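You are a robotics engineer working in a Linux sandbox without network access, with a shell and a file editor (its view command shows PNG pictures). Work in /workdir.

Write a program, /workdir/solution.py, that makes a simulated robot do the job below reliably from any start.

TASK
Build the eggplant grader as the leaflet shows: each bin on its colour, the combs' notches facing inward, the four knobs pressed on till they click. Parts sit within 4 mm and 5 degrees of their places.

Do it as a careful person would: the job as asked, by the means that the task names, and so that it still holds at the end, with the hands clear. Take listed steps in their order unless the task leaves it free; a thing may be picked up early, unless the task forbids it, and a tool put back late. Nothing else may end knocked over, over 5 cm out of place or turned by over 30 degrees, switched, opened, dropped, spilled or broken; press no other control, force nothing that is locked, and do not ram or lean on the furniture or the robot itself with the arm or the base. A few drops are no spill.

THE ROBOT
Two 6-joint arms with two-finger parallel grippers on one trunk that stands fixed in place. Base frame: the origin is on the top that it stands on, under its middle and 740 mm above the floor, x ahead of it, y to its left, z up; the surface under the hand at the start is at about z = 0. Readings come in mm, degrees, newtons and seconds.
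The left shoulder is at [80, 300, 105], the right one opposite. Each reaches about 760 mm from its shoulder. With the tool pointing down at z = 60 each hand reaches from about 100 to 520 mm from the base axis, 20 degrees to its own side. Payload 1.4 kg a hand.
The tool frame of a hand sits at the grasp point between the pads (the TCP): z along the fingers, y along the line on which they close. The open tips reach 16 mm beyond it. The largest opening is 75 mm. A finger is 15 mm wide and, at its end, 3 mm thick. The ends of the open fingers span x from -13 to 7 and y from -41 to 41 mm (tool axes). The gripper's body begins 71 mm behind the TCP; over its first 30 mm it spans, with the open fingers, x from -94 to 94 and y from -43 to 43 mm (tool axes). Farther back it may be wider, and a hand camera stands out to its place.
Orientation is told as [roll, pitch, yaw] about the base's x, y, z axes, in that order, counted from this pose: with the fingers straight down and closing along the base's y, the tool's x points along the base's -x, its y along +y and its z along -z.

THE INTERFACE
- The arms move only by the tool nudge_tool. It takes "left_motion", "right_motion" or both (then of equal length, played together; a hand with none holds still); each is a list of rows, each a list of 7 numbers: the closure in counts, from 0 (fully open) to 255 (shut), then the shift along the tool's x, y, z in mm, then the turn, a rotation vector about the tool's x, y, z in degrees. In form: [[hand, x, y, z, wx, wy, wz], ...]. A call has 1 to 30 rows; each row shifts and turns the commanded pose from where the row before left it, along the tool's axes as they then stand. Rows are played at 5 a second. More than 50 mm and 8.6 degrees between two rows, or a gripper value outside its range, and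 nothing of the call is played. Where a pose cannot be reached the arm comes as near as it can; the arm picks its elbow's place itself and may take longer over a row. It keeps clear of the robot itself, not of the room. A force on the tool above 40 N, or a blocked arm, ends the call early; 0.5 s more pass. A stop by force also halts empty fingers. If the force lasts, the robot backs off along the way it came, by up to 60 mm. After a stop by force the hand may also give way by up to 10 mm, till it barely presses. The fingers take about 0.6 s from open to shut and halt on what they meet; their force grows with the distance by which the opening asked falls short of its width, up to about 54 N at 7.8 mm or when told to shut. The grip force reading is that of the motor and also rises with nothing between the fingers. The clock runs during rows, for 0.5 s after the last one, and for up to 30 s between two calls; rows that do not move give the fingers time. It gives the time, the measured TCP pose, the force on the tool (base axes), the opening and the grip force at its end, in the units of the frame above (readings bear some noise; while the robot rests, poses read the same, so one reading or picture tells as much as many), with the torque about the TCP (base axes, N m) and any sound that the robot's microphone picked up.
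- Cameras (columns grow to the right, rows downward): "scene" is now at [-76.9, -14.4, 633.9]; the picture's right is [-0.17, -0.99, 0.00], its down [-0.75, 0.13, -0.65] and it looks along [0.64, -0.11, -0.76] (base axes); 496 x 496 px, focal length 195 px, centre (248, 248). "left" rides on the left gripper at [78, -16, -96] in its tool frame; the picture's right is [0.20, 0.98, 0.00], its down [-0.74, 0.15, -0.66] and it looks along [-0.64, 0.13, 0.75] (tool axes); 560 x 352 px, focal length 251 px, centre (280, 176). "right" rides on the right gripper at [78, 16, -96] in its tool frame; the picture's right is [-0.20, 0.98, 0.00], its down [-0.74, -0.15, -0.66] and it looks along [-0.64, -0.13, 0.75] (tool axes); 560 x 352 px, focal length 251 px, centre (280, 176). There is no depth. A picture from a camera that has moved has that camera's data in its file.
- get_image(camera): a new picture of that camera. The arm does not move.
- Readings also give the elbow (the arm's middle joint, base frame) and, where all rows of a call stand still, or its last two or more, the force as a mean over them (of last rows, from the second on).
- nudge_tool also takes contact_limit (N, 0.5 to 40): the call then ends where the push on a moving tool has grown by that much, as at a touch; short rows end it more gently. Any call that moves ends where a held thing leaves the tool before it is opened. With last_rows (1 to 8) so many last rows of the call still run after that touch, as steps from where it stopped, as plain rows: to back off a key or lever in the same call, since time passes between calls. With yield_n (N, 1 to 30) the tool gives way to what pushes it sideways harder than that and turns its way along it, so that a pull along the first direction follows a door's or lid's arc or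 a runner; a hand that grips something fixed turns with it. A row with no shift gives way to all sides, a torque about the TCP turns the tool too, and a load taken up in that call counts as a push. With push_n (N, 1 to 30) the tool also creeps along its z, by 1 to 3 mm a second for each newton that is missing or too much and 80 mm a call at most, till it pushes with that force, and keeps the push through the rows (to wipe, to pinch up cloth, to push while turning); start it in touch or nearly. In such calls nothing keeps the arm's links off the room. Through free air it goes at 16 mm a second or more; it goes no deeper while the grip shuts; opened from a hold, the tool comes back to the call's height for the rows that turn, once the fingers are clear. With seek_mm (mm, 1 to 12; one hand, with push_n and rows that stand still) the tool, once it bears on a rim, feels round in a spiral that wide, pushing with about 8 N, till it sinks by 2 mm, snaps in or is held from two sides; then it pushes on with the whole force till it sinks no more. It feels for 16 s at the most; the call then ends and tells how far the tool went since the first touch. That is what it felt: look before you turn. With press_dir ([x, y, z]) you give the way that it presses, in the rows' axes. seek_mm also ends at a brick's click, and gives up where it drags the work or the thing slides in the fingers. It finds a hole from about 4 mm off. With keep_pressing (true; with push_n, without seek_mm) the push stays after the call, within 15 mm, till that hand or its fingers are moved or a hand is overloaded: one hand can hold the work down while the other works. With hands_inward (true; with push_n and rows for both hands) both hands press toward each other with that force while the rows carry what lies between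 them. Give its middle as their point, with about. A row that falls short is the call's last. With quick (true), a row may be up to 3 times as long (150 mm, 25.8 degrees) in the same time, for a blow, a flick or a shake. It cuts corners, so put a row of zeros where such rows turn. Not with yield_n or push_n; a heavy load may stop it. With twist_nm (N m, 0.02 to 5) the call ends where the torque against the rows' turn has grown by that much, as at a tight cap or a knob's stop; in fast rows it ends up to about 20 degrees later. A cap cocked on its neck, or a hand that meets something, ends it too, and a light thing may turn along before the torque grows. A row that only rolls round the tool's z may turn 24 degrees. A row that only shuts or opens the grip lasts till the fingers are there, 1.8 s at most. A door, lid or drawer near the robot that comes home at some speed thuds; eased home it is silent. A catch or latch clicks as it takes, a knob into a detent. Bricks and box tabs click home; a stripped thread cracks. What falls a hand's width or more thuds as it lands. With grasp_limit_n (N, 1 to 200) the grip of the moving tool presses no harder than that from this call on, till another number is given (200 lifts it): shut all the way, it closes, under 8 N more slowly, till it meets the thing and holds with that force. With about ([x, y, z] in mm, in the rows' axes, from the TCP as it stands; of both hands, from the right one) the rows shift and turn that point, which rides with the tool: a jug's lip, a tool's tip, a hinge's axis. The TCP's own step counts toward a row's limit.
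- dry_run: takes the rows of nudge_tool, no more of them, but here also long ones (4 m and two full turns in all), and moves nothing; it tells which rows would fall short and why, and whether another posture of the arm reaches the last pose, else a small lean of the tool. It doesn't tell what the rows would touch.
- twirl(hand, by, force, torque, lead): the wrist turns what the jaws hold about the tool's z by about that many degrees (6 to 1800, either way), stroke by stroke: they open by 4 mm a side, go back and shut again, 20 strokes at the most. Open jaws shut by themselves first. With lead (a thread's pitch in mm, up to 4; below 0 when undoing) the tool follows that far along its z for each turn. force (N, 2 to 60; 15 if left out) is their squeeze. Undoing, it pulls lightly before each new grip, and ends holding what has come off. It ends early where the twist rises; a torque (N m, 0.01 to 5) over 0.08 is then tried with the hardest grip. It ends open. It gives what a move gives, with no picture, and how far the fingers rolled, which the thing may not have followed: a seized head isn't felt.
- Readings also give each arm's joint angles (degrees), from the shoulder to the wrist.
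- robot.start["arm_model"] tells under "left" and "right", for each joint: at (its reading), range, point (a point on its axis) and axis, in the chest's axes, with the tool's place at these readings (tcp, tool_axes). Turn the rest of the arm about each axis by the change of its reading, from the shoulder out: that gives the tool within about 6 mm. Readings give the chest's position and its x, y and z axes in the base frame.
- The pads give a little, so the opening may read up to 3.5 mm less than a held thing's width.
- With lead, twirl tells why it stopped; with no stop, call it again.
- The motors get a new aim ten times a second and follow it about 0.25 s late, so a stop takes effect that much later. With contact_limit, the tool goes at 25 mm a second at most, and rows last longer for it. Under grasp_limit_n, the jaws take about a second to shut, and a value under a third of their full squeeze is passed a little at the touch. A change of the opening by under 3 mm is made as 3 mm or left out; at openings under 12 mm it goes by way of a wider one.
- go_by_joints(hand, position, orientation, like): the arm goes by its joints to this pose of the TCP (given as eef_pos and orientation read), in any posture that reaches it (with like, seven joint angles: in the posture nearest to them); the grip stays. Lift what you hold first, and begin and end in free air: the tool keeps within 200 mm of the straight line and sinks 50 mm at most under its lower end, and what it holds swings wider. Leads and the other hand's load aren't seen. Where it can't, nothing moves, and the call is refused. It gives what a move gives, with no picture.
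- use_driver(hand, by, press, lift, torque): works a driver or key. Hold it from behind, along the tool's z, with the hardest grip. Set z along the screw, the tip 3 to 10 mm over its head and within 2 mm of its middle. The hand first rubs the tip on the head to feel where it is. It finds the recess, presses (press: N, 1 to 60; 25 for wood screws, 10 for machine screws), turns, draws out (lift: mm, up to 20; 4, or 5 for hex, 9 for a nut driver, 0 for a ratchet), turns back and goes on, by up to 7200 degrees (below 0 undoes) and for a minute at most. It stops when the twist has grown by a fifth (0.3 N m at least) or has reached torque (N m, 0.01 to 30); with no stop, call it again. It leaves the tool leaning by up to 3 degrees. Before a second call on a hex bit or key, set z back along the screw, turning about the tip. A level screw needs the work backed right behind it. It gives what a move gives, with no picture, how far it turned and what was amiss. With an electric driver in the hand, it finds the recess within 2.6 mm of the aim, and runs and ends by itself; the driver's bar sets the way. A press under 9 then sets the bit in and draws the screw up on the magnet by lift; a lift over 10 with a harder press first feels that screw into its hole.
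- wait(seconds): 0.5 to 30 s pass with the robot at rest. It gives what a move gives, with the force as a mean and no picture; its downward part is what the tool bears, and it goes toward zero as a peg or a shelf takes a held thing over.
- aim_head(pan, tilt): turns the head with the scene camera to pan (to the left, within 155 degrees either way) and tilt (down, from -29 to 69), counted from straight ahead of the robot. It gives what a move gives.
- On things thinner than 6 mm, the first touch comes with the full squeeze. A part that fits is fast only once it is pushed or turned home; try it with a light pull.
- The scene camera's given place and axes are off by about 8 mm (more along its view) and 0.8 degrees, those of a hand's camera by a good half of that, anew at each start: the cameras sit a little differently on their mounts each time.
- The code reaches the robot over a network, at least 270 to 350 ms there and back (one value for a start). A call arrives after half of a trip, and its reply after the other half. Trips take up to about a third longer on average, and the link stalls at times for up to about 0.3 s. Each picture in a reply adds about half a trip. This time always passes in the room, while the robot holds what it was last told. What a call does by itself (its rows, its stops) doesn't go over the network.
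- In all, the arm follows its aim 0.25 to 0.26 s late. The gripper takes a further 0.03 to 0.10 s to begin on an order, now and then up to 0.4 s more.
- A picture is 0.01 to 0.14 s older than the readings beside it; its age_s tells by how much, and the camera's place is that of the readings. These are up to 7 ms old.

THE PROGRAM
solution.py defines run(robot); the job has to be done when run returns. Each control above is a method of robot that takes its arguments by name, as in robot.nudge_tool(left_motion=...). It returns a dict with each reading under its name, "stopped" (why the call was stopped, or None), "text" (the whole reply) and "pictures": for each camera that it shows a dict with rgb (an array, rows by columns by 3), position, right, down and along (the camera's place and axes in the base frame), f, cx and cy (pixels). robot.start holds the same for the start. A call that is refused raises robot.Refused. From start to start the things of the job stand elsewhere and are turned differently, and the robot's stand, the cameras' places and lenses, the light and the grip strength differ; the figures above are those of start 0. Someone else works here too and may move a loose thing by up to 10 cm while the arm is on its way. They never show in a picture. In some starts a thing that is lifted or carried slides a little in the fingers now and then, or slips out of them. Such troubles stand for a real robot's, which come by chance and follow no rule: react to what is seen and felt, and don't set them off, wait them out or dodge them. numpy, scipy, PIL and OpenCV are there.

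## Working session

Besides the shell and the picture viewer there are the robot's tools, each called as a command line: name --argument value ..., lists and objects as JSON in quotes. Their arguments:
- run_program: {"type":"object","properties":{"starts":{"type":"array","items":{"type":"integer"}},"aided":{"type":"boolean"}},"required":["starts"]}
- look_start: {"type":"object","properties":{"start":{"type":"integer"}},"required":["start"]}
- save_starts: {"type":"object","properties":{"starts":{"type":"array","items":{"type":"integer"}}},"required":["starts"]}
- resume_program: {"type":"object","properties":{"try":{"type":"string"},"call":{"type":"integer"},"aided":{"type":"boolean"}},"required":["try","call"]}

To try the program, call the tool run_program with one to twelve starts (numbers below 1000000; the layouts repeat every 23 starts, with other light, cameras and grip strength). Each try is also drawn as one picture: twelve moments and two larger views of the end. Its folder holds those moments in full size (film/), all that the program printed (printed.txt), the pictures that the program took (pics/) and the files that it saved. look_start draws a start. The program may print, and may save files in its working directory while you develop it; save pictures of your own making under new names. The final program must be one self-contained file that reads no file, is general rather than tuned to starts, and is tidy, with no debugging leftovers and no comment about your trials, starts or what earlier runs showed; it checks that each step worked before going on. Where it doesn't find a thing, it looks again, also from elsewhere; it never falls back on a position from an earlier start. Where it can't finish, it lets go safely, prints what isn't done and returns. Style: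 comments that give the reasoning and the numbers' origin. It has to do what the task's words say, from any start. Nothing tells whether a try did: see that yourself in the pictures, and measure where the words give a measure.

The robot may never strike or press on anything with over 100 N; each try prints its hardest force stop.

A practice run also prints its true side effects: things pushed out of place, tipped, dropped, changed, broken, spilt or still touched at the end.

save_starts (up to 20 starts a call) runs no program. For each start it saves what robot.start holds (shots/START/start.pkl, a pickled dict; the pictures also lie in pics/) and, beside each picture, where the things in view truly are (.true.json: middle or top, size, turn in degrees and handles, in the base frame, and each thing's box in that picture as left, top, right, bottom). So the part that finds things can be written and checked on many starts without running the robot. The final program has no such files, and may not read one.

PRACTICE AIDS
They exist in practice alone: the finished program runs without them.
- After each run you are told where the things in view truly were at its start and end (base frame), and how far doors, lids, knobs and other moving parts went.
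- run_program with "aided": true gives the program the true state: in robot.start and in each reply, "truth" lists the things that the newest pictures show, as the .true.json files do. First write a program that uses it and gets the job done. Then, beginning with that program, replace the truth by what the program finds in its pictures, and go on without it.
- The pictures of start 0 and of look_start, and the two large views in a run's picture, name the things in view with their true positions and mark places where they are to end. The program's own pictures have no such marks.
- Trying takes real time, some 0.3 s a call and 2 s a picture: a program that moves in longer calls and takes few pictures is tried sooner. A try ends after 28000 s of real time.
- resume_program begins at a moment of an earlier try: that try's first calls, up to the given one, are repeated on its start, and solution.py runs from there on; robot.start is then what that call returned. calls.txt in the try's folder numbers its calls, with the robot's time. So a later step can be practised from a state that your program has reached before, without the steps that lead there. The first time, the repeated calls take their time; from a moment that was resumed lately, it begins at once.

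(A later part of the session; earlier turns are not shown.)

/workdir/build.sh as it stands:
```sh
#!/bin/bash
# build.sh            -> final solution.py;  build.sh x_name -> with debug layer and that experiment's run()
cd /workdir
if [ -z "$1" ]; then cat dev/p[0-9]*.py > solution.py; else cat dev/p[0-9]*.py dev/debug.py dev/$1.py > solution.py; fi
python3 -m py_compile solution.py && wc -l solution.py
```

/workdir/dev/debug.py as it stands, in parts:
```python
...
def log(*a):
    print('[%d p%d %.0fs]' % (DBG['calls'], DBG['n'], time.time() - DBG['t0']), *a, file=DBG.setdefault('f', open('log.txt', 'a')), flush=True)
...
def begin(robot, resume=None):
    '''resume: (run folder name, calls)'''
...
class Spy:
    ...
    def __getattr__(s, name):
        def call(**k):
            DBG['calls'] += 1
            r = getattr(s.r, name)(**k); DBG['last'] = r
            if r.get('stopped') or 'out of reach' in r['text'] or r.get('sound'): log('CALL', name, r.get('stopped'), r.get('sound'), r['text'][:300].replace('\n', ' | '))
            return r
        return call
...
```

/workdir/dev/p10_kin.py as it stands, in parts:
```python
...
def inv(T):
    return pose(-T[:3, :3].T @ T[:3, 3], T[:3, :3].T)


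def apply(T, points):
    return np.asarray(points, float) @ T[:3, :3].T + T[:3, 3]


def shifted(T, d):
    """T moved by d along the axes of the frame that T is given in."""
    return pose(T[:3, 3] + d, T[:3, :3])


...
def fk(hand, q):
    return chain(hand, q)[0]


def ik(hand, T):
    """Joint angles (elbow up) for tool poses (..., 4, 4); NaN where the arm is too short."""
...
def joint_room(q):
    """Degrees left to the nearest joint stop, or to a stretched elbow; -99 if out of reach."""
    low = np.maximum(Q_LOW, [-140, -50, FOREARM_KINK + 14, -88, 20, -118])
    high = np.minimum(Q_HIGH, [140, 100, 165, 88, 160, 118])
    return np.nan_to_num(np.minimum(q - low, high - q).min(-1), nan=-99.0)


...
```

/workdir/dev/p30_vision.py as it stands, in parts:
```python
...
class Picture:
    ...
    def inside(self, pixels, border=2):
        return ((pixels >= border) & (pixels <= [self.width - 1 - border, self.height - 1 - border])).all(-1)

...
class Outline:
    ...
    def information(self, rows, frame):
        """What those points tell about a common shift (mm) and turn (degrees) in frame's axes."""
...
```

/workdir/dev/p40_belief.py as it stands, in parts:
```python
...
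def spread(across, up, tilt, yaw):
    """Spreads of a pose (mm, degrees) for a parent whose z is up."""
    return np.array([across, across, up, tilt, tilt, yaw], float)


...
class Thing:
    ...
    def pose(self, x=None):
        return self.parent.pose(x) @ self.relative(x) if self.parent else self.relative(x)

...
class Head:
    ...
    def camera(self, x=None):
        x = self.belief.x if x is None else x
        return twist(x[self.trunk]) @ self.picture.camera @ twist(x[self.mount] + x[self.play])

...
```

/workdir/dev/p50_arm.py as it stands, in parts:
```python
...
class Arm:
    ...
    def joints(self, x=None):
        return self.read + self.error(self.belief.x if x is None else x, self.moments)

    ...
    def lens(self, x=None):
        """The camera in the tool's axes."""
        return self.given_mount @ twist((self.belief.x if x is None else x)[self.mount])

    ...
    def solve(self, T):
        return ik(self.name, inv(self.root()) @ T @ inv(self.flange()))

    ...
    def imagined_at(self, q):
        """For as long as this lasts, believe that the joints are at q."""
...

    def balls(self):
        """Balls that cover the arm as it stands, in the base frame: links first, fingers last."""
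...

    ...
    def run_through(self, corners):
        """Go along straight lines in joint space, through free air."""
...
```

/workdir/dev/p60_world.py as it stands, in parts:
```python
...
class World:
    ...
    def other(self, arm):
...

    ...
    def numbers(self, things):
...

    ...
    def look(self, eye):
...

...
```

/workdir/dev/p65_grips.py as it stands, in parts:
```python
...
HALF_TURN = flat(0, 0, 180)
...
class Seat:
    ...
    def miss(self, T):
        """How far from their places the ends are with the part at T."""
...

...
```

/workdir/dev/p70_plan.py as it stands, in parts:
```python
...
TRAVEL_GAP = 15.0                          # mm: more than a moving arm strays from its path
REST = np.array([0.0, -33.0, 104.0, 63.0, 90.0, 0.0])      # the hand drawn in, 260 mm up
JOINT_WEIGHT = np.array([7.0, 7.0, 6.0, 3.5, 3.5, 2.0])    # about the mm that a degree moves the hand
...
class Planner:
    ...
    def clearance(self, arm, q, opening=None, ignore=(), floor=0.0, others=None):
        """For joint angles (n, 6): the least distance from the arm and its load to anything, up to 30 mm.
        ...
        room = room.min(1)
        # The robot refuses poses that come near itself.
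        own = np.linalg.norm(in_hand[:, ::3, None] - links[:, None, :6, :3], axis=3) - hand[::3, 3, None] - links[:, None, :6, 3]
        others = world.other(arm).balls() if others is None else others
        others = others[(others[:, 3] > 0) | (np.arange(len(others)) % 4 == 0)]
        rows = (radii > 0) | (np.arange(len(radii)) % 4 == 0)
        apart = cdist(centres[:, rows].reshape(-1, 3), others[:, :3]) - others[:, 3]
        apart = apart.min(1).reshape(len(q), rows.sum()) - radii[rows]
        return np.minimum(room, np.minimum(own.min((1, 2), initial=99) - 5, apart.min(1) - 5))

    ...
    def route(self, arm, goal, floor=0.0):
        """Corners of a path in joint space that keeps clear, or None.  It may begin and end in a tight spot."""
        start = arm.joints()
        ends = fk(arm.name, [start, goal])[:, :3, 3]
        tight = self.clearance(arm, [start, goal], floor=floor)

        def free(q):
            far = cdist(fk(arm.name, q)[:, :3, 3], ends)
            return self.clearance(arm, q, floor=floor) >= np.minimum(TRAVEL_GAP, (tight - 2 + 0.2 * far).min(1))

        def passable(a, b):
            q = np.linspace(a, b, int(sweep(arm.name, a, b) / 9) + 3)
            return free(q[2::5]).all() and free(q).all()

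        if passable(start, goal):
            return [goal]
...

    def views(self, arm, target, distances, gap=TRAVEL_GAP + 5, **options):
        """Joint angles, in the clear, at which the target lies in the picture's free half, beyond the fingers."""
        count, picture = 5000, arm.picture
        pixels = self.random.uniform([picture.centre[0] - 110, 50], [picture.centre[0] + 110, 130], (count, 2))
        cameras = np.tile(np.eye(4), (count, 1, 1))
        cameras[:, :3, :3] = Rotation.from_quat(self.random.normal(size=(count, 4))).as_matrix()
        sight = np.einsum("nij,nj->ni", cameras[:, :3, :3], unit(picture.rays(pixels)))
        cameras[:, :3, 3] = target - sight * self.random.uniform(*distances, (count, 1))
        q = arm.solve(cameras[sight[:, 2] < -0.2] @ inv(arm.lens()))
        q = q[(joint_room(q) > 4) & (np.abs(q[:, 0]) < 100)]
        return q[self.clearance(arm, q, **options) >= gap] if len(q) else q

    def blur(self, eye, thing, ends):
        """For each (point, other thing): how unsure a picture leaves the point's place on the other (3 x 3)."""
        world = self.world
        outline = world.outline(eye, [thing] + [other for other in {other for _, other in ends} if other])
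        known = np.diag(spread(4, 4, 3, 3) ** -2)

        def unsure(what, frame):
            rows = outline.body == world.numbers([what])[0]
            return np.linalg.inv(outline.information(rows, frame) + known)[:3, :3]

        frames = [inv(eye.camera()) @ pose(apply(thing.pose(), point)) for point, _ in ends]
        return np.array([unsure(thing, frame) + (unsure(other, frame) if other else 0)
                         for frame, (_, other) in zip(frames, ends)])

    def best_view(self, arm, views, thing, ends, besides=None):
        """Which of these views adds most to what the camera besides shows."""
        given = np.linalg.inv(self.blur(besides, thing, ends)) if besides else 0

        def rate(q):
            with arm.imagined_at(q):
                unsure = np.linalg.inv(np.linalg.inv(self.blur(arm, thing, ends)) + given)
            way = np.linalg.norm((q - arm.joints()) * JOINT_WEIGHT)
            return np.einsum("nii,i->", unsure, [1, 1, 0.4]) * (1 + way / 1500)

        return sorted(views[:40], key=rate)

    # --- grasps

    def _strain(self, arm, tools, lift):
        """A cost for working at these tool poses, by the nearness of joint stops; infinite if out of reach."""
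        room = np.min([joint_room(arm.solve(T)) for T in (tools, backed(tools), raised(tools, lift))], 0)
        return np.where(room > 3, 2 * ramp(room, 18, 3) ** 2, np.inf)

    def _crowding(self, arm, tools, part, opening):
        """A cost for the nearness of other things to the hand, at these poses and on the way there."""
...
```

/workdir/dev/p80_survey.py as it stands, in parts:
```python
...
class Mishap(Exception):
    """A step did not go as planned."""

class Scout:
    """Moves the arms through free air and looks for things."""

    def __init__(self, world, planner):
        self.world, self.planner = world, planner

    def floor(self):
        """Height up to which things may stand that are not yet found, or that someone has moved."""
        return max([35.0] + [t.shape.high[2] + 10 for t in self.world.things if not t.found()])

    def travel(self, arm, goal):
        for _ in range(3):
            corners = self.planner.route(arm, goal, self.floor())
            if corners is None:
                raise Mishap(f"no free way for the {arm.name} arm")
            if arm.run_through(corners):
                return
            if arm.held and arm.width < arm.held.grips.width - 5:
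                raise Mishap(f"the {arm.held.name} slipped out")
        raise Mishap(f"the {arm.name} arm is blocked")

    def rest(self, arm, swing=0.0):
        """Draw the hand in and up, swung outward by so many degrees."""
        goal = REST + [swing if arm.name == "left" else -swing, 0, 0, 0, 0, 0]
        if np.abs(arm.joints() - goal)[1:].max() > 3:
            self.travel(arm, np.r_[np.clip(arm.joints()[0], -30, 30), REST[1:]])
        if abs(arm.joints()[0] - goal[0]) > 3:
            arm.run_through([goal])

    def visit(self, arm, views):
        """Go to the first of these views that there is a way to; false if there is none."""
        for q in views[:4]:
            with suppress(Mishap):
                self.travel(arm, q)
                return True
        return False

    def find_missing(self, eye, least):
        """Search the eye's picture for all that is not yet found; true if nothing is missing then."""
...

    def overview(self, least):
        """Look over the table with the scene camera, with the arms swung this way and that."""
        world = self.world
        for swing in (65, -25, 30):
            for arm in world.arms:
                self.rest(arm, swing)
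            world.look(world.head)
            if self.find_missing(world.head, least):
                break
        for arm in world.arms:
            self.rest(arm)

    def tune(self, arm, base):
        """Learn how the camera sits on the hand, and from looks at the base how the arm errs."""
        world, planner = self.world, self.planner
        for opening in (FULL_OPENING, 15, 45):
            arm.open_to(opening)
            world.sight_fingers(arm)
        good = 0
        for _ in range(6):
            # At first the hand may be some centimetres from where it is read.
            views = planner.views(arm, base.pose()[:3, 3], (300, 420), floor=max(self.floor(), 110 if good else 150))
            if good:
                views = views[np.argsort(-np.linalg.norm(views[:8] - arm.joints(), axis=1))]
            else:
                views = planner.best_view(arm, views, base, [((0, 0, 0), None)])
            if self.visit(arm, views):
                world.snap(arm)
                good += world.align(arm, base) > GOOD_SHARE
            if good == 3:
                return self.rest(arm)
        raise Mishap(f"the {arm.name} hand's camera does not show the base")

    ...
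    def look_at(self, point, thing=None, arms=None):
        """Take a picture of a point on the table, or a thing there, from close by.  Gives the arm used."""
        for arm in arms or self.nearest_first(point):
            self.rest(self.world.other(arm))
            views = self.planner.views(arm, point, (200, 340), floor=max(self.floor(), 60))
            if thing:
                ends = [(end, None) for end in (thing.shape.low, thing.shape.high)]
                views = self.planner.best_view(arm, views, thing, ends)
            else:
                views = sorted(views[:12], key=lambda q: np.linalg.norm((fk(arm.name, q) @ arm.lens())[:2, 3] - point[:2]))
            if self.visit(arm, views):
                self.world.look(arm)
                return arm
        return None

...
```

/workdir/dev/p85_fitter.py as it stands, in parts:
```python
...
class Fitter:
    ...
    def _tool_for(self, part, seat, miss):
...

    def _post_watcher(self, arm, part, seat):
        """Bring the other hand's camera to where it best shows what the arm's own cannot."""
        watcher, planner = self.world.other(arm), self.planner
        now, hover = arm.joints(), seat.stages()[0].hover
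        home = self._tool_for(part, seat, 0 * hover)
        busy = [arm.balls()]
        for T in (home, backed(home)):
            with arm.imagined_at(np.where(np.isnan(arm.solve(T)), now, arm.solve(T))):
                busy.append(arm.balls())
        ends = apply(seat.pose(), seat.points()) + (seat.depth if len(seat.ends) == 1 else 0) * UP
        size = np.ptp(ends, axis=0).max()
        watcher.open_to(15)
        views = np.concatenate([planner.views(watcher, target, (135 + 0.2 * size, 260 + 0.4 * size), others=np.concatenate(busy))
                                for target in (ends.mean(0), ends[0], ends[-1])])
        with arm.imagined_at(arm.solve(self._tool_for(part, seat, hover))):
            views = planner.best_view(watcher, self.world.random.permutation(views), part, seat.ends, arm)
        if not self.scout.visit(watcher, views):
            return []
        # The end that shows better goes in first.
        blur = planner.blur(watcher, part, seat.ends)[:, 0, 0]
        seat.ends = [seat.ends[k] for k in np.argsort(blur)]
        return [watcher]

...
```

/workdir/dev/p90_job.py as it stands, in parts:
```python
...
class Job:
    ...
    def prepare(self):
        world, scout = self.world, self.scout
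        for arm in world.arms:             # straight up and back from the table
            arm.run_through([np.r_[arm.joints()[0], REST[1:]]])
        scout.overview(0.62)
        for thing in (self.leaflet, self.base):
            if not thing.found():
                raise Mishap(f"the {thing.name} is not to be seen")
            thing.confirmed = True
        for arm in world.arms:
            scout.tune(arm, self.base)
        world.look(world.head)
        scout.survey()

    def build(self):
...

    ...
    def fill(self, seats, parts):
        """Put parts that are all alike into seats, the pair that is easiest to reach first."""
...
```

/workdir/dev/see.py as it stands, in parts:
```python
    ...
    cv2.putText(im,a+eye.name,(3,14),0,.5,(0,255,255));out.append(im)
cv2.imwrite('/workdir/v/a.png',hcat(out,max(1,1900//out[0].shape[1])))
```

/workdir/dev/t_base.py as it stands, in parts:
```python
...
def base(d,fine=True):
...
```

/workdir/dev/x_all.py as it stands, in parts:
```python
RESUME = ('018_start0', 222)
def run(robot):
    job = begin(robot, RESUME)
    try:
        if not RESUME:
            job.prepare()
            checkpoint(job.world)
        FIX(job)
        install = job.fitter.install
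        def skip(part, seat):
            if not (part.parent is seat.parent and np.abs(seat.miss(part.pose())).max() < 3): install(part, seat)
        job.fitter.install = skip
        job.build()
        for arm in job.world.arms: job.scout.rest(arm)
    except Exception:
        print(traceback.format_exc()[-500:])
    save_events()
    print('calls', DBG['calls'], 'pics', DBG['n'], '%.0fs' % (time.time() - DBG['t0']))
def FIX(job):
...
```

View /workdir/v/a.png

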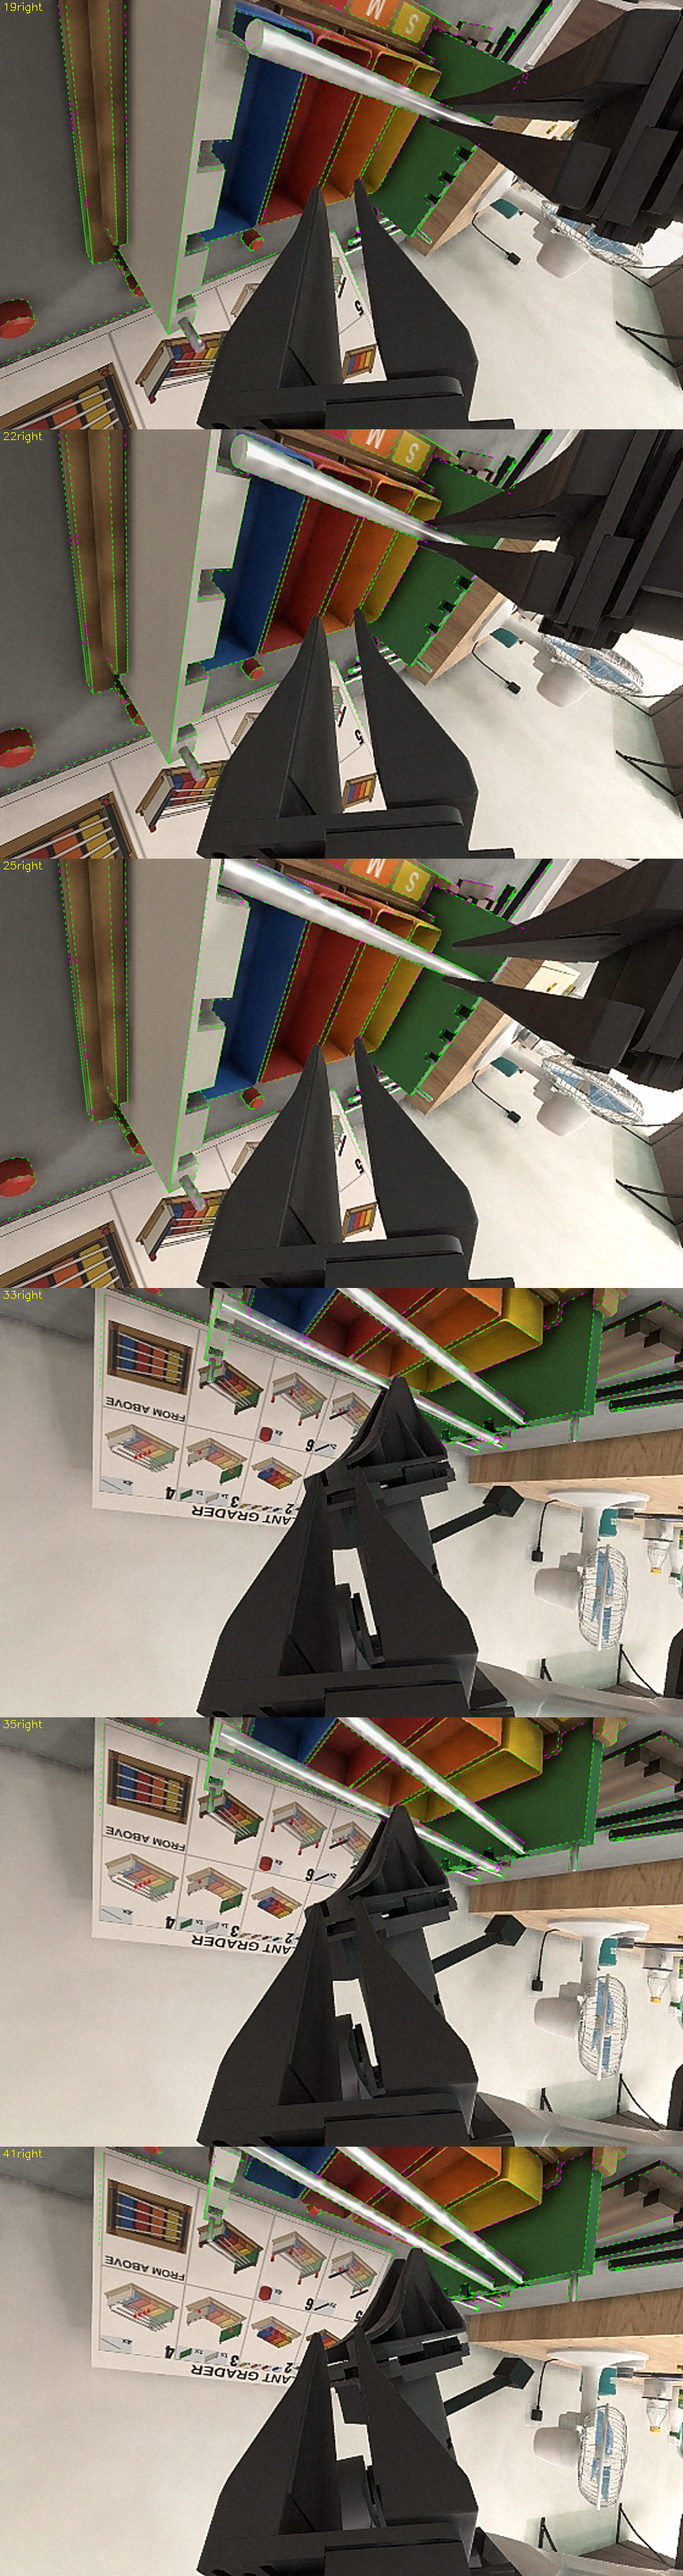

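```bash
cd /workdir && sed -i 's/max(1,1900\/\/out\[0\].shape\[1\])/max(1,2000\/\/out[0].shape[1])/' dev/see.py && cat > dev/x_guard.py <<'E'
def run(robot):
    job = begin(robot, ('019_start0', 342)); w = job.world
    out = []
    def dist(arm, T):
        with arm.imagined_at(ik(arm.name, T)):
            A, B = arm.balls(), w.other(arm).balls()
        d = cdist(A[:, :3], B[:, :3]) - A[:, 3:] - B[:, 3]
        return '%.0f %s' % (d.min(), tuple(int(v) for v in np.unravel_index(d.argmin(), d.shape)))
    for arm in w.arms[::-1]:
        for d in np.r_[np.eye(3), -np.eye(3)]:
            step = arm.command[:3, :3].T @ d * 4
            r = robot.dry_run(**{arm.name + '_motion': [[arm.closure, *step, 0, 0, 0]] * 25})
            log(arm.name, d, [dist(arm, shifted(arm.command, d * k)) for k in (0, 20, 40, 80)], r['text'][:420])
E
./build.sh x_guard
```

```text
2598 solution.py
```

resume_program --try "019_start0" --call 342

```text
start 0: the program ran to its end; ended at 722 s after 12 calls; force stops 0; side effects: none; picture: runs/020_start0/film.png
truly, at the start (base frame, mm): grader base middle [340.0, -113.0, 16.0], turned -90.0 degrees; size bin middle [221.0, -436.0, 20.0], turned 83.0 degrees; size bin middle [313.0, -337.0, 20.0], turned -99.0 degrees; size bin middle [372.0, -554.0, 20.0], turned -86.0 degrees; size bin middle [535.0, -525.0, 20.0], turned 28.0 degrees; tall comb middle [294.0, 179.0, 72.0], turned -82.0 degrees; keeper bar middle [291.0, 252.0, 7.0], turned -93.0 degrees; short comb middle [302.0, 125.0, 60.0], turned -82.0 degrees; keeper bar middle [228.0, 321.0, 7.0], turned 79.0 degrees; grading rod middle [522.0, 238.0, 18.0], turned 176.0 degrees; grading rod middle [553.0, 236.0, 18.0], turned 176.0 degrees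; grading rod middle [584.0, 234.0, 18.0], turned 176.0 degrees; grading rod middle [615.0, 232.0, 18.0], turned 176.0 degrees; push knob middle [490.0, -319.0, 9.0], turned 126.0 degrees; push knob middle [240.0, -563.0, 9.0], turned 131.0 degrees; push knob middle [489.0, -131.0, 9.0], turned 65.0 degrees
truly, at the end (base frame, mm): grader base middle [340.0, -113.0, 16.0], turned -90.0 degrees; size bin middle [341.0, -22.0, 32.0], turned 90.0 degrees; size bin middle [340.0, -83.0, 32.0], turned -90.0 degrees; size bin middle [342.0, -146.0, 32.0], turned 90.0 degrees; size bin middle [342.0, -204.0, 32.0], turned 90.0 degrees; tall comb middle [339.0, 25.0, 76.0], turned -90.0 degrees; keeper bar middle [291.0, 252.0, 7.0], turned -93.0 degrees; short comb middle [341.0, -252.0, 64.0], turned -90.0 degrees; keeper bar middle [228.0, 321.0, 7.0], turned 79.0 degrees; grading rod middle [277.0, -116.0, 97.0], turned 58.0 degrees; grading rod middle [553.0, 236.0, 18.0], turned 176.0 degrees; grading rod middle [319.0, -113.0, 97.0], turned 148.0 degrees; grading rod middle [615.0, 232.0, 18.0], turned 176.0 degrees; push knob middle [490.0, -319.0, 9.0], turned 126.0 degrees; push knob middle [240.0, -563.0, 9.0], turned 131.0 degrees; push knob middle [489.0, -131.0, 9.0], turned 65.0 degrees
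```

```bash
cd /workdir && cut -c1-520 runs/020_start0/log.txt
```

```text
[342 p0 181s] right [1. 0. 0.] ['41 (86, 16)', '23 (86, 16)', '7 (86, 16)', '-18 (141, 16)'] right hand would fall short: row 12, 13, 14, 15, 16, 17, 18, 19, 20, 21, 22, 23, 24, 25 (row 12: the arm would meet the other arm; short by 3.0 mm and 0.0 degrees; no clear posture reaches the last pose from here; it does with the tool turned by [22.0, -3.0, 20.0] degrees about the base axes)
[342 p0 181s] right [0. 1. 0.] ['41 (86, 16)', '32 (69, 25)', '19 (47, 25)', '11 (86, 15)'] right hand would fall short: row 17, 18, 19, 20, 21, 22, 23, 24, 25 (row 17: the arm would meet the other arm; short by 4.0 mm and 0.0 degrees; no clear posture reaches the last pose from here; it does with the tool turned by [9.0, -11.0, 4.0] degrees about the base axes)
[342 p0 181s] right [0. 0. 1.] ['41 (86, 16)', '41 (86, 16)', '46 (86, 16)', '56 (141, 17)'] every row is in reach
[342 p0 182s] right [-1. -0. -0.] ['41 (86, 16)', '60 (124, 25)', '75 (47, 25)', '108 (46, 25)'] right hand would fall short: row 17, 18, 19, 20, 21, 22, 23, 25 (row 17: joint 4 at its end (1 is at the shoulder); short by 5.0 mm and 0.0 degrees; no clear posture reaches the last pose from here; it does with the tool turned by [13.0, 18.0, 20.0] degrees about the base axes)
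[342 p0 182s] right [-0. -1. -0.] ['41 (86, 16)', '51 (86, 16)', '63 (86, 16)', '89 (141, 16)'] every row is in reach
[342 p0 182s] right [-0. -0. -1.] ['41 (86, 16)', '44 (145, 25)', '37 (143, 25)', '20 (86, 25)'] right hand would fall short: row 20, 21, 22, 23, 24, 25 (row 20: the arm would meet the robot's body; short by 4.0 mm and 0.0 degrees; no clear posture reaches the last pose from here; it does with the tool turned by [-9.0, 11.0, -4.0] degrees about the base axes)
[342 p0 182s] left [1. 0. 0.] ['34 (25, 71)', '49 (25, 50)', '66 (25, 50)', '103 (25, 48)'] left hand would fall short: row 22, 24 (row 22: the arm can't take that pose from this posture; short by 5.0 mm and 0.0 degrees; no clear posture reaches the last pose from here; it does with the tool turned by [-2.0, -14.0, 5.0] degrees about the base axes)
[342 p0 183s] left [0. 1. 0.] ['34 (25, 71)', '44 (16, 86)', '57 (16, 86)', '84 (24, 141)'] every row is in reach
[342 p0 183s] left [0. 0. 1.] ['34 (25, 71)', '31 (25, 90)', '22 (25, 88)', 'nan (2, 0)'] left hand would fall short: row 16, 18, 20, 22, 24 (row 16: joint 4 at its end (1 is at the shoulder); short by 6.0 mm and 0.0 degrees; no clear posture reaches the last pose from here; it does with the tool turned by [-2.0, -14.0, 5.0] degrees about the base axes)
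[342 p0 183s] left [-1. -0. -0.] ['34 (25, 71)', '16 (16, 86)', '-0 (16, 86)', '-26 (16, 26)'] left hand would fall short: row 10, 11, 12, 13, 14, 15, 16, 17, 18, 19, 20, 21, 22, 23, 24, 25 (row 10: the arm would meet the other arm; short by 4.0 mm and 0.0 degrees; no clear posture reaches the last pose from here; it does with the tool turned by [-12.0, -9.0, 1.0] degrees about the base axes)
[342 p0 183s] left [-0. -1. -0.] ['34 (25, 71)', '22 (25, 50)', '16 (25, 49)', 'nan (2, 0)'] left hand would fall short: row 13, 14, 15, 16, 17, 18, 19, 21, 22, 23, 24, 25 (row 13: the arm can't take that pose from this posture; short by 5.0 mm and 0.0 degrees; no clear posture reaches the last pose from here; it does with the tool turned by [-15.0, 1.0, -4.0] degrees about the base axes)
[342 p0 183s] left [-0. -0. -1.] ['34 (25, 71)', '31 (16, 86)', '31 (16, 86)', '41 (17, 141)'] every row is in reach
```

```bash
cd /workdir && python3 - <<'E'
s=open('dev/debug.py').read()
s=s.replace("r['text'][:300].replace('\\n', ' | '))","' | '.join(l for l in r['text'].split('\\n') if not l.startswith(('left_', 'right_', 'chest', 'head', 't:')))[:400])")
open('dev/debug.py','w').write(s)
E
cat > dev/x_guard.py <<'E'
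def run(robot):
    job = begin(robot, ('019_start0', 342)); w = job.world; arm = w.arms[1]
    log(arm.joints(), arm.read, arm.lead, arm.command_known, ik('right', arm.command))
    send = arm._send
    def spy(rows, **k):
        log(np.array(rows)[:4], job.world.robot.dry_run(right_motion=rows[:30])['text'])
        r = send(rows, **k); log(r, arm.joints()); return r
    arm._send = spy
    try: job.scout.rest(arm)
    except Mishap: pass
E
./build.sh x_guard
```

```text
2595 solution.py
```

resume_program --try "019_start0" --call 342

```text
start 0: the program ran to its end; ended at 723 s after 8 calls; force stops 0; side effects: none; picture: runs/021_start0/film.png
truly, at the start (base frame, mm): grader base middle [340.0, -113.0, 16.0], turned -90.0 degrees; size bin middle [221.0, -436.0, 20.0], turned 83.0 degrees; size bin middle [313.0, -337.0, 20.0], turned -99.0 degrees; size bin middle [372.0, -554.0, 20.0], turned -86.0 degrees; size bin middle [535.0, -525.0, 20.0], turned 28.0 degrees; tall comb middle [294.0, 179.0, 72.0], turned -82.0 degrees; keeper bar middle [291.0, 252.0, 7.0], turned -93.0 degrees; short comb middle [302.0, 125.0, 60.0], turned -82.0 degrees; keeper bar middle [228.0, 321.0, 7.0], turned 79.0 degrees; grading rod middle [522.0, 238.0, 18.0], turned 176.0 degrees; grading rod middle [553.0, 236.0, 18.0], turned 176.0 degrees; grading rod middle [584.0, 234.0, 18.0], turned 176.0 degrees; grading rod middle [615.0, 232.0, 18.0], turned 176.0 degrees; push knob middle [490.0, -319.0, 9.0], turned 126.0 degrees; push knob middle [240.0, -563.0, 9.0], turned 131.0 degrees; push knob middle [489.0, -131.0, 9.0], turned 65.0 degrees
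truly, at the end (base frame, mm): grader base middle [340.0, -113.0, 16.0], turned -90.0 degrees; size bin middle [341.0, -22.0, 32.0], turned 90.0 degrees; size bin middle [340.0, -83.0, 32.0], turned -90.0 degrees; size bin middle [342.0, -146.0, 32.0], turned 90.0 degrees; size bin middle [342.0, -204.0, 32.0], turned 90.0 degrees; tall comb middle [339.0, 25.0, 76.0], turned -90.0 degrees; keeper bar middle [291.0, 252.0, 7.0], turned -93.0 degrees; short comb middle [341.0, -252.0, 64.0], turned -90.0 degrees; keeper bar middle [228.0, 321.0, 7.0], turned 79.0 degrees; grading rod middle [277.0, -116.0, 97.0], turned 58.0 degrees; grading rod middle [553.0, 236.0, 18.0], turned 176.0 degrees; grading rod middle [319.0, -113.0, 97.0], turned 148.0 degrees; grading rod middle [615.0, 232.0, 18.0], turned 176.0 degrees; push knob middle [490.0, -319.0, 9.0], turned 126.0 degrees; push knob middle [240.0, -563.0, 9.0], turned 131.0 degrees; push knob middle [489.0, -131.0, 9.0], turned 65.0 degrees
```

```bash
cd /workdir && cut -c1-520 runs/021_start0/log.txt | head -24
```

```text
[342 p0 1s] [ 49.6 -44.8 117.1  65.6 109.   -1.4] [ 48.9 -45.  117.1  65.2 108.2  -4.4] [ 0.1 -0.  -0.1  0.2  0.2  0.3] True [ 49.2 -45.1 117.1  65.2 108.5  -3.9]
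[342 p0 1s]   route right 1 [ 259.7 -184.7  264.3]
[343 p0 2s] [[204.   -7.6  -1.7   0.4  -0.5  -0.1   1.8]
 [204.  -15.   -3.6   1.3  -1.4  -0.2   4. ]
 [204.  -19.6  -6.    2.3  -1.6  -0.7   4.8]
 [204.  -16.7  -6.    2.2  -1.2  -0.9   3.8]] right hand would fall short: row 3, 4, 5 (row 3: the arm would meet the other arm; short by 10.0 mm and 3.0 degrees; no clear posture reaches the last pose from here; it does with the tool turned by [12.0, -5.0, 8.0] degrees about the base axes)
[344 p0 3s] CALL nudge_tool None None right hand out of reach, approached as far as the arm can: row 3 (row 3: the arm would meet the other arm; short by 12.0 mm and 3.0 degrees) | right joints allow a turn about the tool's z of: [10.0, 0.0]
[344 p0 3s] False [ 39.3 -38.8 110.8  64.3  99.4  -1.1]
[344 p0 3s]   route right 1 [ 259.7 -184.7  264.3]
[346 p0 3s] [[204.  -10.7  -2.4   0.4  -0.6  -0.7   2.5]
 [204.  -17.1  -5.2   1.7  -1.3  -1.    3.8]
 [204.   -8.8  -2.9   0.9  -0.6  -0.6   1.9]
 [204.    0.    0.    0.    0.    0.    0. ]] right hand would fall short: row 1, 2, 3 (row 1: the arm would meet the other arm; short by 11.0 mm and 3.0 degrees; no clear posture reaches the last pose from here; it does with the tool turned by [12.0, -5.0, 8.0] degrees about the base axes)
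[347 p0 4s] CALL nudge_tool None None right hand out of reach, approached as far as the arm can: row 1 (row 1: the arm would meet the other arm; short by 11.0 mm and 3.0 degrees) | right joints allow a turn about the tool's z of: [10.0, 0.0]
[347 p0 4s] False [ 39.2 -38.8 110.7  64.3  99.3  -1.1]
[347 p0 4s]   route right 1 [ 259.7 -184.7  264.3]
[349 p0 4s] [[204.  -10.6  -2.4   0.4  -0.6  -0.7   2.5]
 [204.  -17.1  -5.1   1.7  -1.3  -1.    3.8]
 [204.   -8.8  -2.8   0.9  -0.6  -0.6   1.9]
 [204.    0.    0.    0.    0.    0.    0. ]] right hand would fall short: row 1, 2, 3 (row 1: the arm would meet the other arm; short by 11.0 mm and 3.0 degrees; no clear posture reaches the last pose from here; it does with the tool turned by [12.0, -5.0, 8.0] degrees about the base axes)
[350 p0 5s] CALL nudge_tool None None right hand out of reach, approached as far as the arm can: row 1 (row 1: the arm would meet the other arm; short by 11.0 mm and 3.0 degrees) | right joints allow a turn about the tool's z of: [10.0, 0.0]
[350 p0 5s] False [ 39.2 -38.8 110.7  64.3  99.3  -1.1]
[350 p0 5s] MISHAP the right arm is blocked
```

```bash
cd /workdir && python3 - <<'E'
def sub(f,a,b,n=1):
    s=open(f).read();assert s.count(a)>=1,(f,a);open(f,'w').write(s.replace(a,b) if n==0 else s.replace(a,b,n))
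def between(f,a,b,new):
    s=open(f).read();i=s.index(a);k=s.index(b,i);open(f,'w').write(s[:i]+new+s[k:])
f='dev/p70_plan.py'
sub(f,'''        tight = self.clearance(arm, [start, goal], floor=floor)
''','''        tight = self.clearance(arm, [start, goal], floor=floor)
        if self.clearance(arm, goal, floor=-10) < 0:
            return None
''')
sub(f,"apart.min(1) - 5))","apart.min(1) - 10))")
between(f,"    def blur(self","    # --- grasps",'''    def blur(self, eye, thing, ends):
        """For each (point, other thing): how unsure a picture leaves the point's place on the other (3 x 3)."""
        world = self.world
        outline = world.outline(eye, [thing] + list({other for _, other in ends if other}))
        known = np.diag(spread(4, 4, 3, 3) ** -2)
        well_inside = eye.picture.inside(outline.pixels, 25)      # the view will not be just as planned

        def unsure(what, frame):
            rows = (outline.body == world.numbers([what])[0]) & well_inside
            return np.linalg.inv(outline.information(rows, frame) + known)[:3, :3]

        frames = [inv(eye.camera()) @ pose(apply(thing.pose(), point)) for point, _ in ends]
        return np.array([unsure(thing, frame) + (unsure(other, frame) if other else 0)
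                         for frame, (_, other) in zip(frames, ends)])

    def best_views(self, arm, targets, distances, thing, ends, besides=None, **options):
        """Views of these targets; first those that add most to what the camera besides shows of the ends."""
        given = np.linalg.inv(self.blur(besides, thing, ends)) if besides else 0

        def rated(q):
            with arm.imagined_at(q):
                unsure = np.linalg.inv(np.linalg.inv(self.blur(arm, thing, ends)) + given)
            way = np.linalg.norm((q - arm.joints()) * JOINT_WEIGHT)
            return np.einsum("nii,i->", unsure, [1, 1, 0.4]) * (1 + way / 1500), tuple(q)

        views = np.concatenate([self.views(arm, target, distances, **options) for target in targets])
        best = sorted(map(rated, self.random.permutation(views)[:50 if besides else 30]))
        for width in (5.0, 3.0) if besides and best else ():
            near = np.repeat([q for _, q in best[:3]], 20, axis=0) + self.random.normal(0, width, (20 * len(best[:3]), 6))
            best = sorted(best + list(map(rated, self.random.permutation(self._clear_ones(arm, near, **options))[:18])))
        return [np.array(q) for _, q in best]

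''')
sub(f,'''    def views(self, arm, target, distances, gap=TRAVEL_GAP + 5, **options):''','''    def _clear_ones(self, arm, q, **options):
        q = q[(joint_room(q) > 4) & (np.abs(q[:, 0]) < 100)]
        return q[self.clearance(arm, q, **options) >= TRAVEL_GAP + 5] if len(q) else q

    def views(self, arm, target, distances, **options):''')
sub(f,'''        q = arm.solve(cameras[sight[:, 2] < -0.2] @ inv(arm.lens()))
        q = q[(joint_room(q) > 4) & (np.abs(q[:, 0]) < 100)]
        return q[self.clearance(arm, q, **options) >= gap] if len(q) else q
''','''        return self._clear_ones(arm, arm.solve(cameras[sight[:, 2] < -0.1] @ inv(arm.lens())), **options)
''')
f='dev/p80_survey.py'
between(f,"    def travel(self","    def visit(",'''    def travel(self, arm, goal):
        other = self.world.other(arm)
        for _ in range(4):
            corners = self.planner.route(arm, goal, self.floor())
            if corners is None:
                aside = None if other.held or resting(other) else self.planner.route(other, REST, self.floor())
                if aside is None:
                    raise Mishap(f"no free way for the {arm.name} arm")
                other.run_through(aside)
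            elif arm.run_through(corners):
                return
            elif arm.held and arm.width < arm.held.grips.width - 5:
                raise Mishap(f"the {arm.held.name} slipped out")
        raise Mishap(f"the {arm.name} arm is blocked")

    def rest(self, arm):
        if not resting(arm):
            self.travel(arm, REST)

    def swing(self, outward):
        """Swing the resting arms outward by so many degrees; they are too high up to meet anything."""
        for arm, side in zip(self.world.arms, (1, -1)):
            arm.run_through([np.r_[side * outward, REST[1:]]])

''')
sub(f,'''class Scout:''','''def resting(arm):
    return np.abs(arm.joints() - REST).max() < 4


class Scout:''')
between(f,"        for swing in (65","    def tune(",'''        for arm in world.arms:
            self.rest(arm)
        for outward in (65, -25, 30):
            self.swing(outward)
            world.look(world.head)
            if self.find_missing(world.head, least):
                break
        self.swing(0)

''')
between(f,"            views = planner.views(arm, base.pose()","            if self.visit",'''            target, floor = base.pose()[:3, 3], max(self.floor(), 110 if good else 150)
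            if good:
                views = planner.views(arm, target, (300, 420), floor=floor)
                views = views[np.argsort(-np.linalg.norm(views[:8] - arm.joints(), axis=1))]
            else:
                views = planner.best_views(arm, [target], (300, 420), base, [((0, 0, 0), None)], floor=floor)
''')
between(f,"            views = self.planner.views(arm, point","            if self.visit",'''            floor = max(self.floor(), 60)
            if thing:
                ends = [(end, None) for end in (thing.shape.low, thing.shape.high)]
                views = self.planner.best_views(arm, [point], (200, 340), thing, ends, floor=floor)
            else:
                views = sorted(self.planner.views(arm, point, (200, 340), floor=floor)[:12],
                               key=lambda q: np.linalg.norm((fk(arm.name, q) @ arm.lens())[:2, 3] - point[:2]))
''')
f='dev/p85_fitter.py'
between(f,"        views = np.concatenate([planner.views(watcher","        if not self.scout.visit",'''        with arm.imagined_at(arm.solve(self._tool_for(part, seat, hover))):
            views = planner.best_views(watcher, [ends.mean(0), ends[0], ends[-1]], (135 + 0.2 * size, 260 + 0.4 * size),
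                                       part, seat.ends, arm, others=np.concatenate(busy))
''')
f='dev/p90_job.py'
sub(f,"np.r_[arm.joints()[0], REST[1:]]","REST")
s=open('dev/x_all.py').read()
s=s.replace("('018_start0', 222)","('019_start0', 342)").replace("        FIX(job)\n","").split("def FIX")[0]
s=s.replace("        job.build()\n","""        fill = job.fill
        def fill_rest(seats, parts):
            seats, parts = list(seats), list(parts)
            for seat in list(seats):
                for part in parts:
                    if part.parent is seat.parent and min(np.abs(seat.miss(part.pose() @ T)).max() for T in (np.eye(4), HALF_TURN)) < 4: seats.remove(seat); parts.remove(part); break
            fill(seats, parts)
        job.fill = fill_rest
        job.build()
""")
open('dev/x_all.py','w').write(s)
E
./build.sh x_all; grep -n "best_view\b" dev/p*.py
```

```text
2630 solution.py
```

resume_program --try "019_start0" --call 342 --aided true

```text
start 0: the program ran to its end; ended at 1434 s after 352 calls; force stops 0; side effects: none; picture: runs/022_start0/film.png
truly, at the start (base frame, mm): grader base middle [340.0, -113.0, 16.0], turned -90.0 degrees; size bin middle [221.0, -436.0, 20.0], turned 83.0 degrees; size bin middle [313.0, -337.0, 20.0], turned -99.0 degrees; size bin middle [372.0, -554.0, 20.0], turned -86.0 degrees; size bin middle [535.0, -525.0, 20.0], turned 28.0 degrees; tall comb middle [294.0, 179.0, 72.0], turned -82.0 degrees; keeper bar middle [291.0, 252.0, 7.0], turned -93.0 degrees; short comb middle [302.0, 125.0, 60.0], turned -82.0 degrees; keeper bar middle [228.0, 321.0, 7.0], turned 79.0 degrees; grading rod middle [522.0, 238.0, 18.0], turned 176.0 degrees; grading rod middle [553.0, 236.0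, 18.0], turned 176.0 degrees; grading rod middle [584.0, 234.0, 18.0], turned 176.0 degrees; grading rod middle [615.0, 232.0, 18.0], turned 176.0 degrees; push knob middle [490.0, -319.0, 9.0], turned 126.0 degrees; push knob middle [240.0, -563.0, 9.0], turned 131.0 degrees; push knob middle [489.0, -131.0, 9.0], turned 65.0 degrees
truly, at the end (base frame, mm): grader base middle [340.0, -113.0, 16.0], turned -90.0 degrees; size bin middle [341.0, -22.0, 32.0], turned 90.0 degrees; size bin middle [340.0, -83.0, 32.0], turned -90.0 degrees; size bin middle [342.0, -146.0, 32.0], turned 90.0 degrees; size bin middle [342.0, -204.0, 32.0], turned 90.0 degrees; tall comb middle [339.0, 25.0, 76.0], turned -90.0 degrees; keeper bar middle [339.0, 25.0, 124.0], turned -90.0 degrees; short comb middle [341.0, -252.0, 64.0], turned -90.0 degrees; keeper bar middle [340.0, -253.0, 99.0], turned -89.0 degrees; grading rod middle [277.0, -116.0, 97.0], turned 25.0 degrees; grading rod middle [360.0, -113.0, 97.0], turned 151.0 degrees; grading rod middle [319.0, -113.0, 98.0], turned 149.0 degrees; grading rod middle [401.0, -115.0, 97.0], turned 155.0 degrees; push knob middle [435.0, -251.0, 117.0], turned 67.0 degrees; push knob middle [245.0, 25.0, 142.0], turned -81.0 degrees; push knob middle [247.0, -253.0, 117.0], turned -39.0 degrees
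calls 694 pics 106 655s
```

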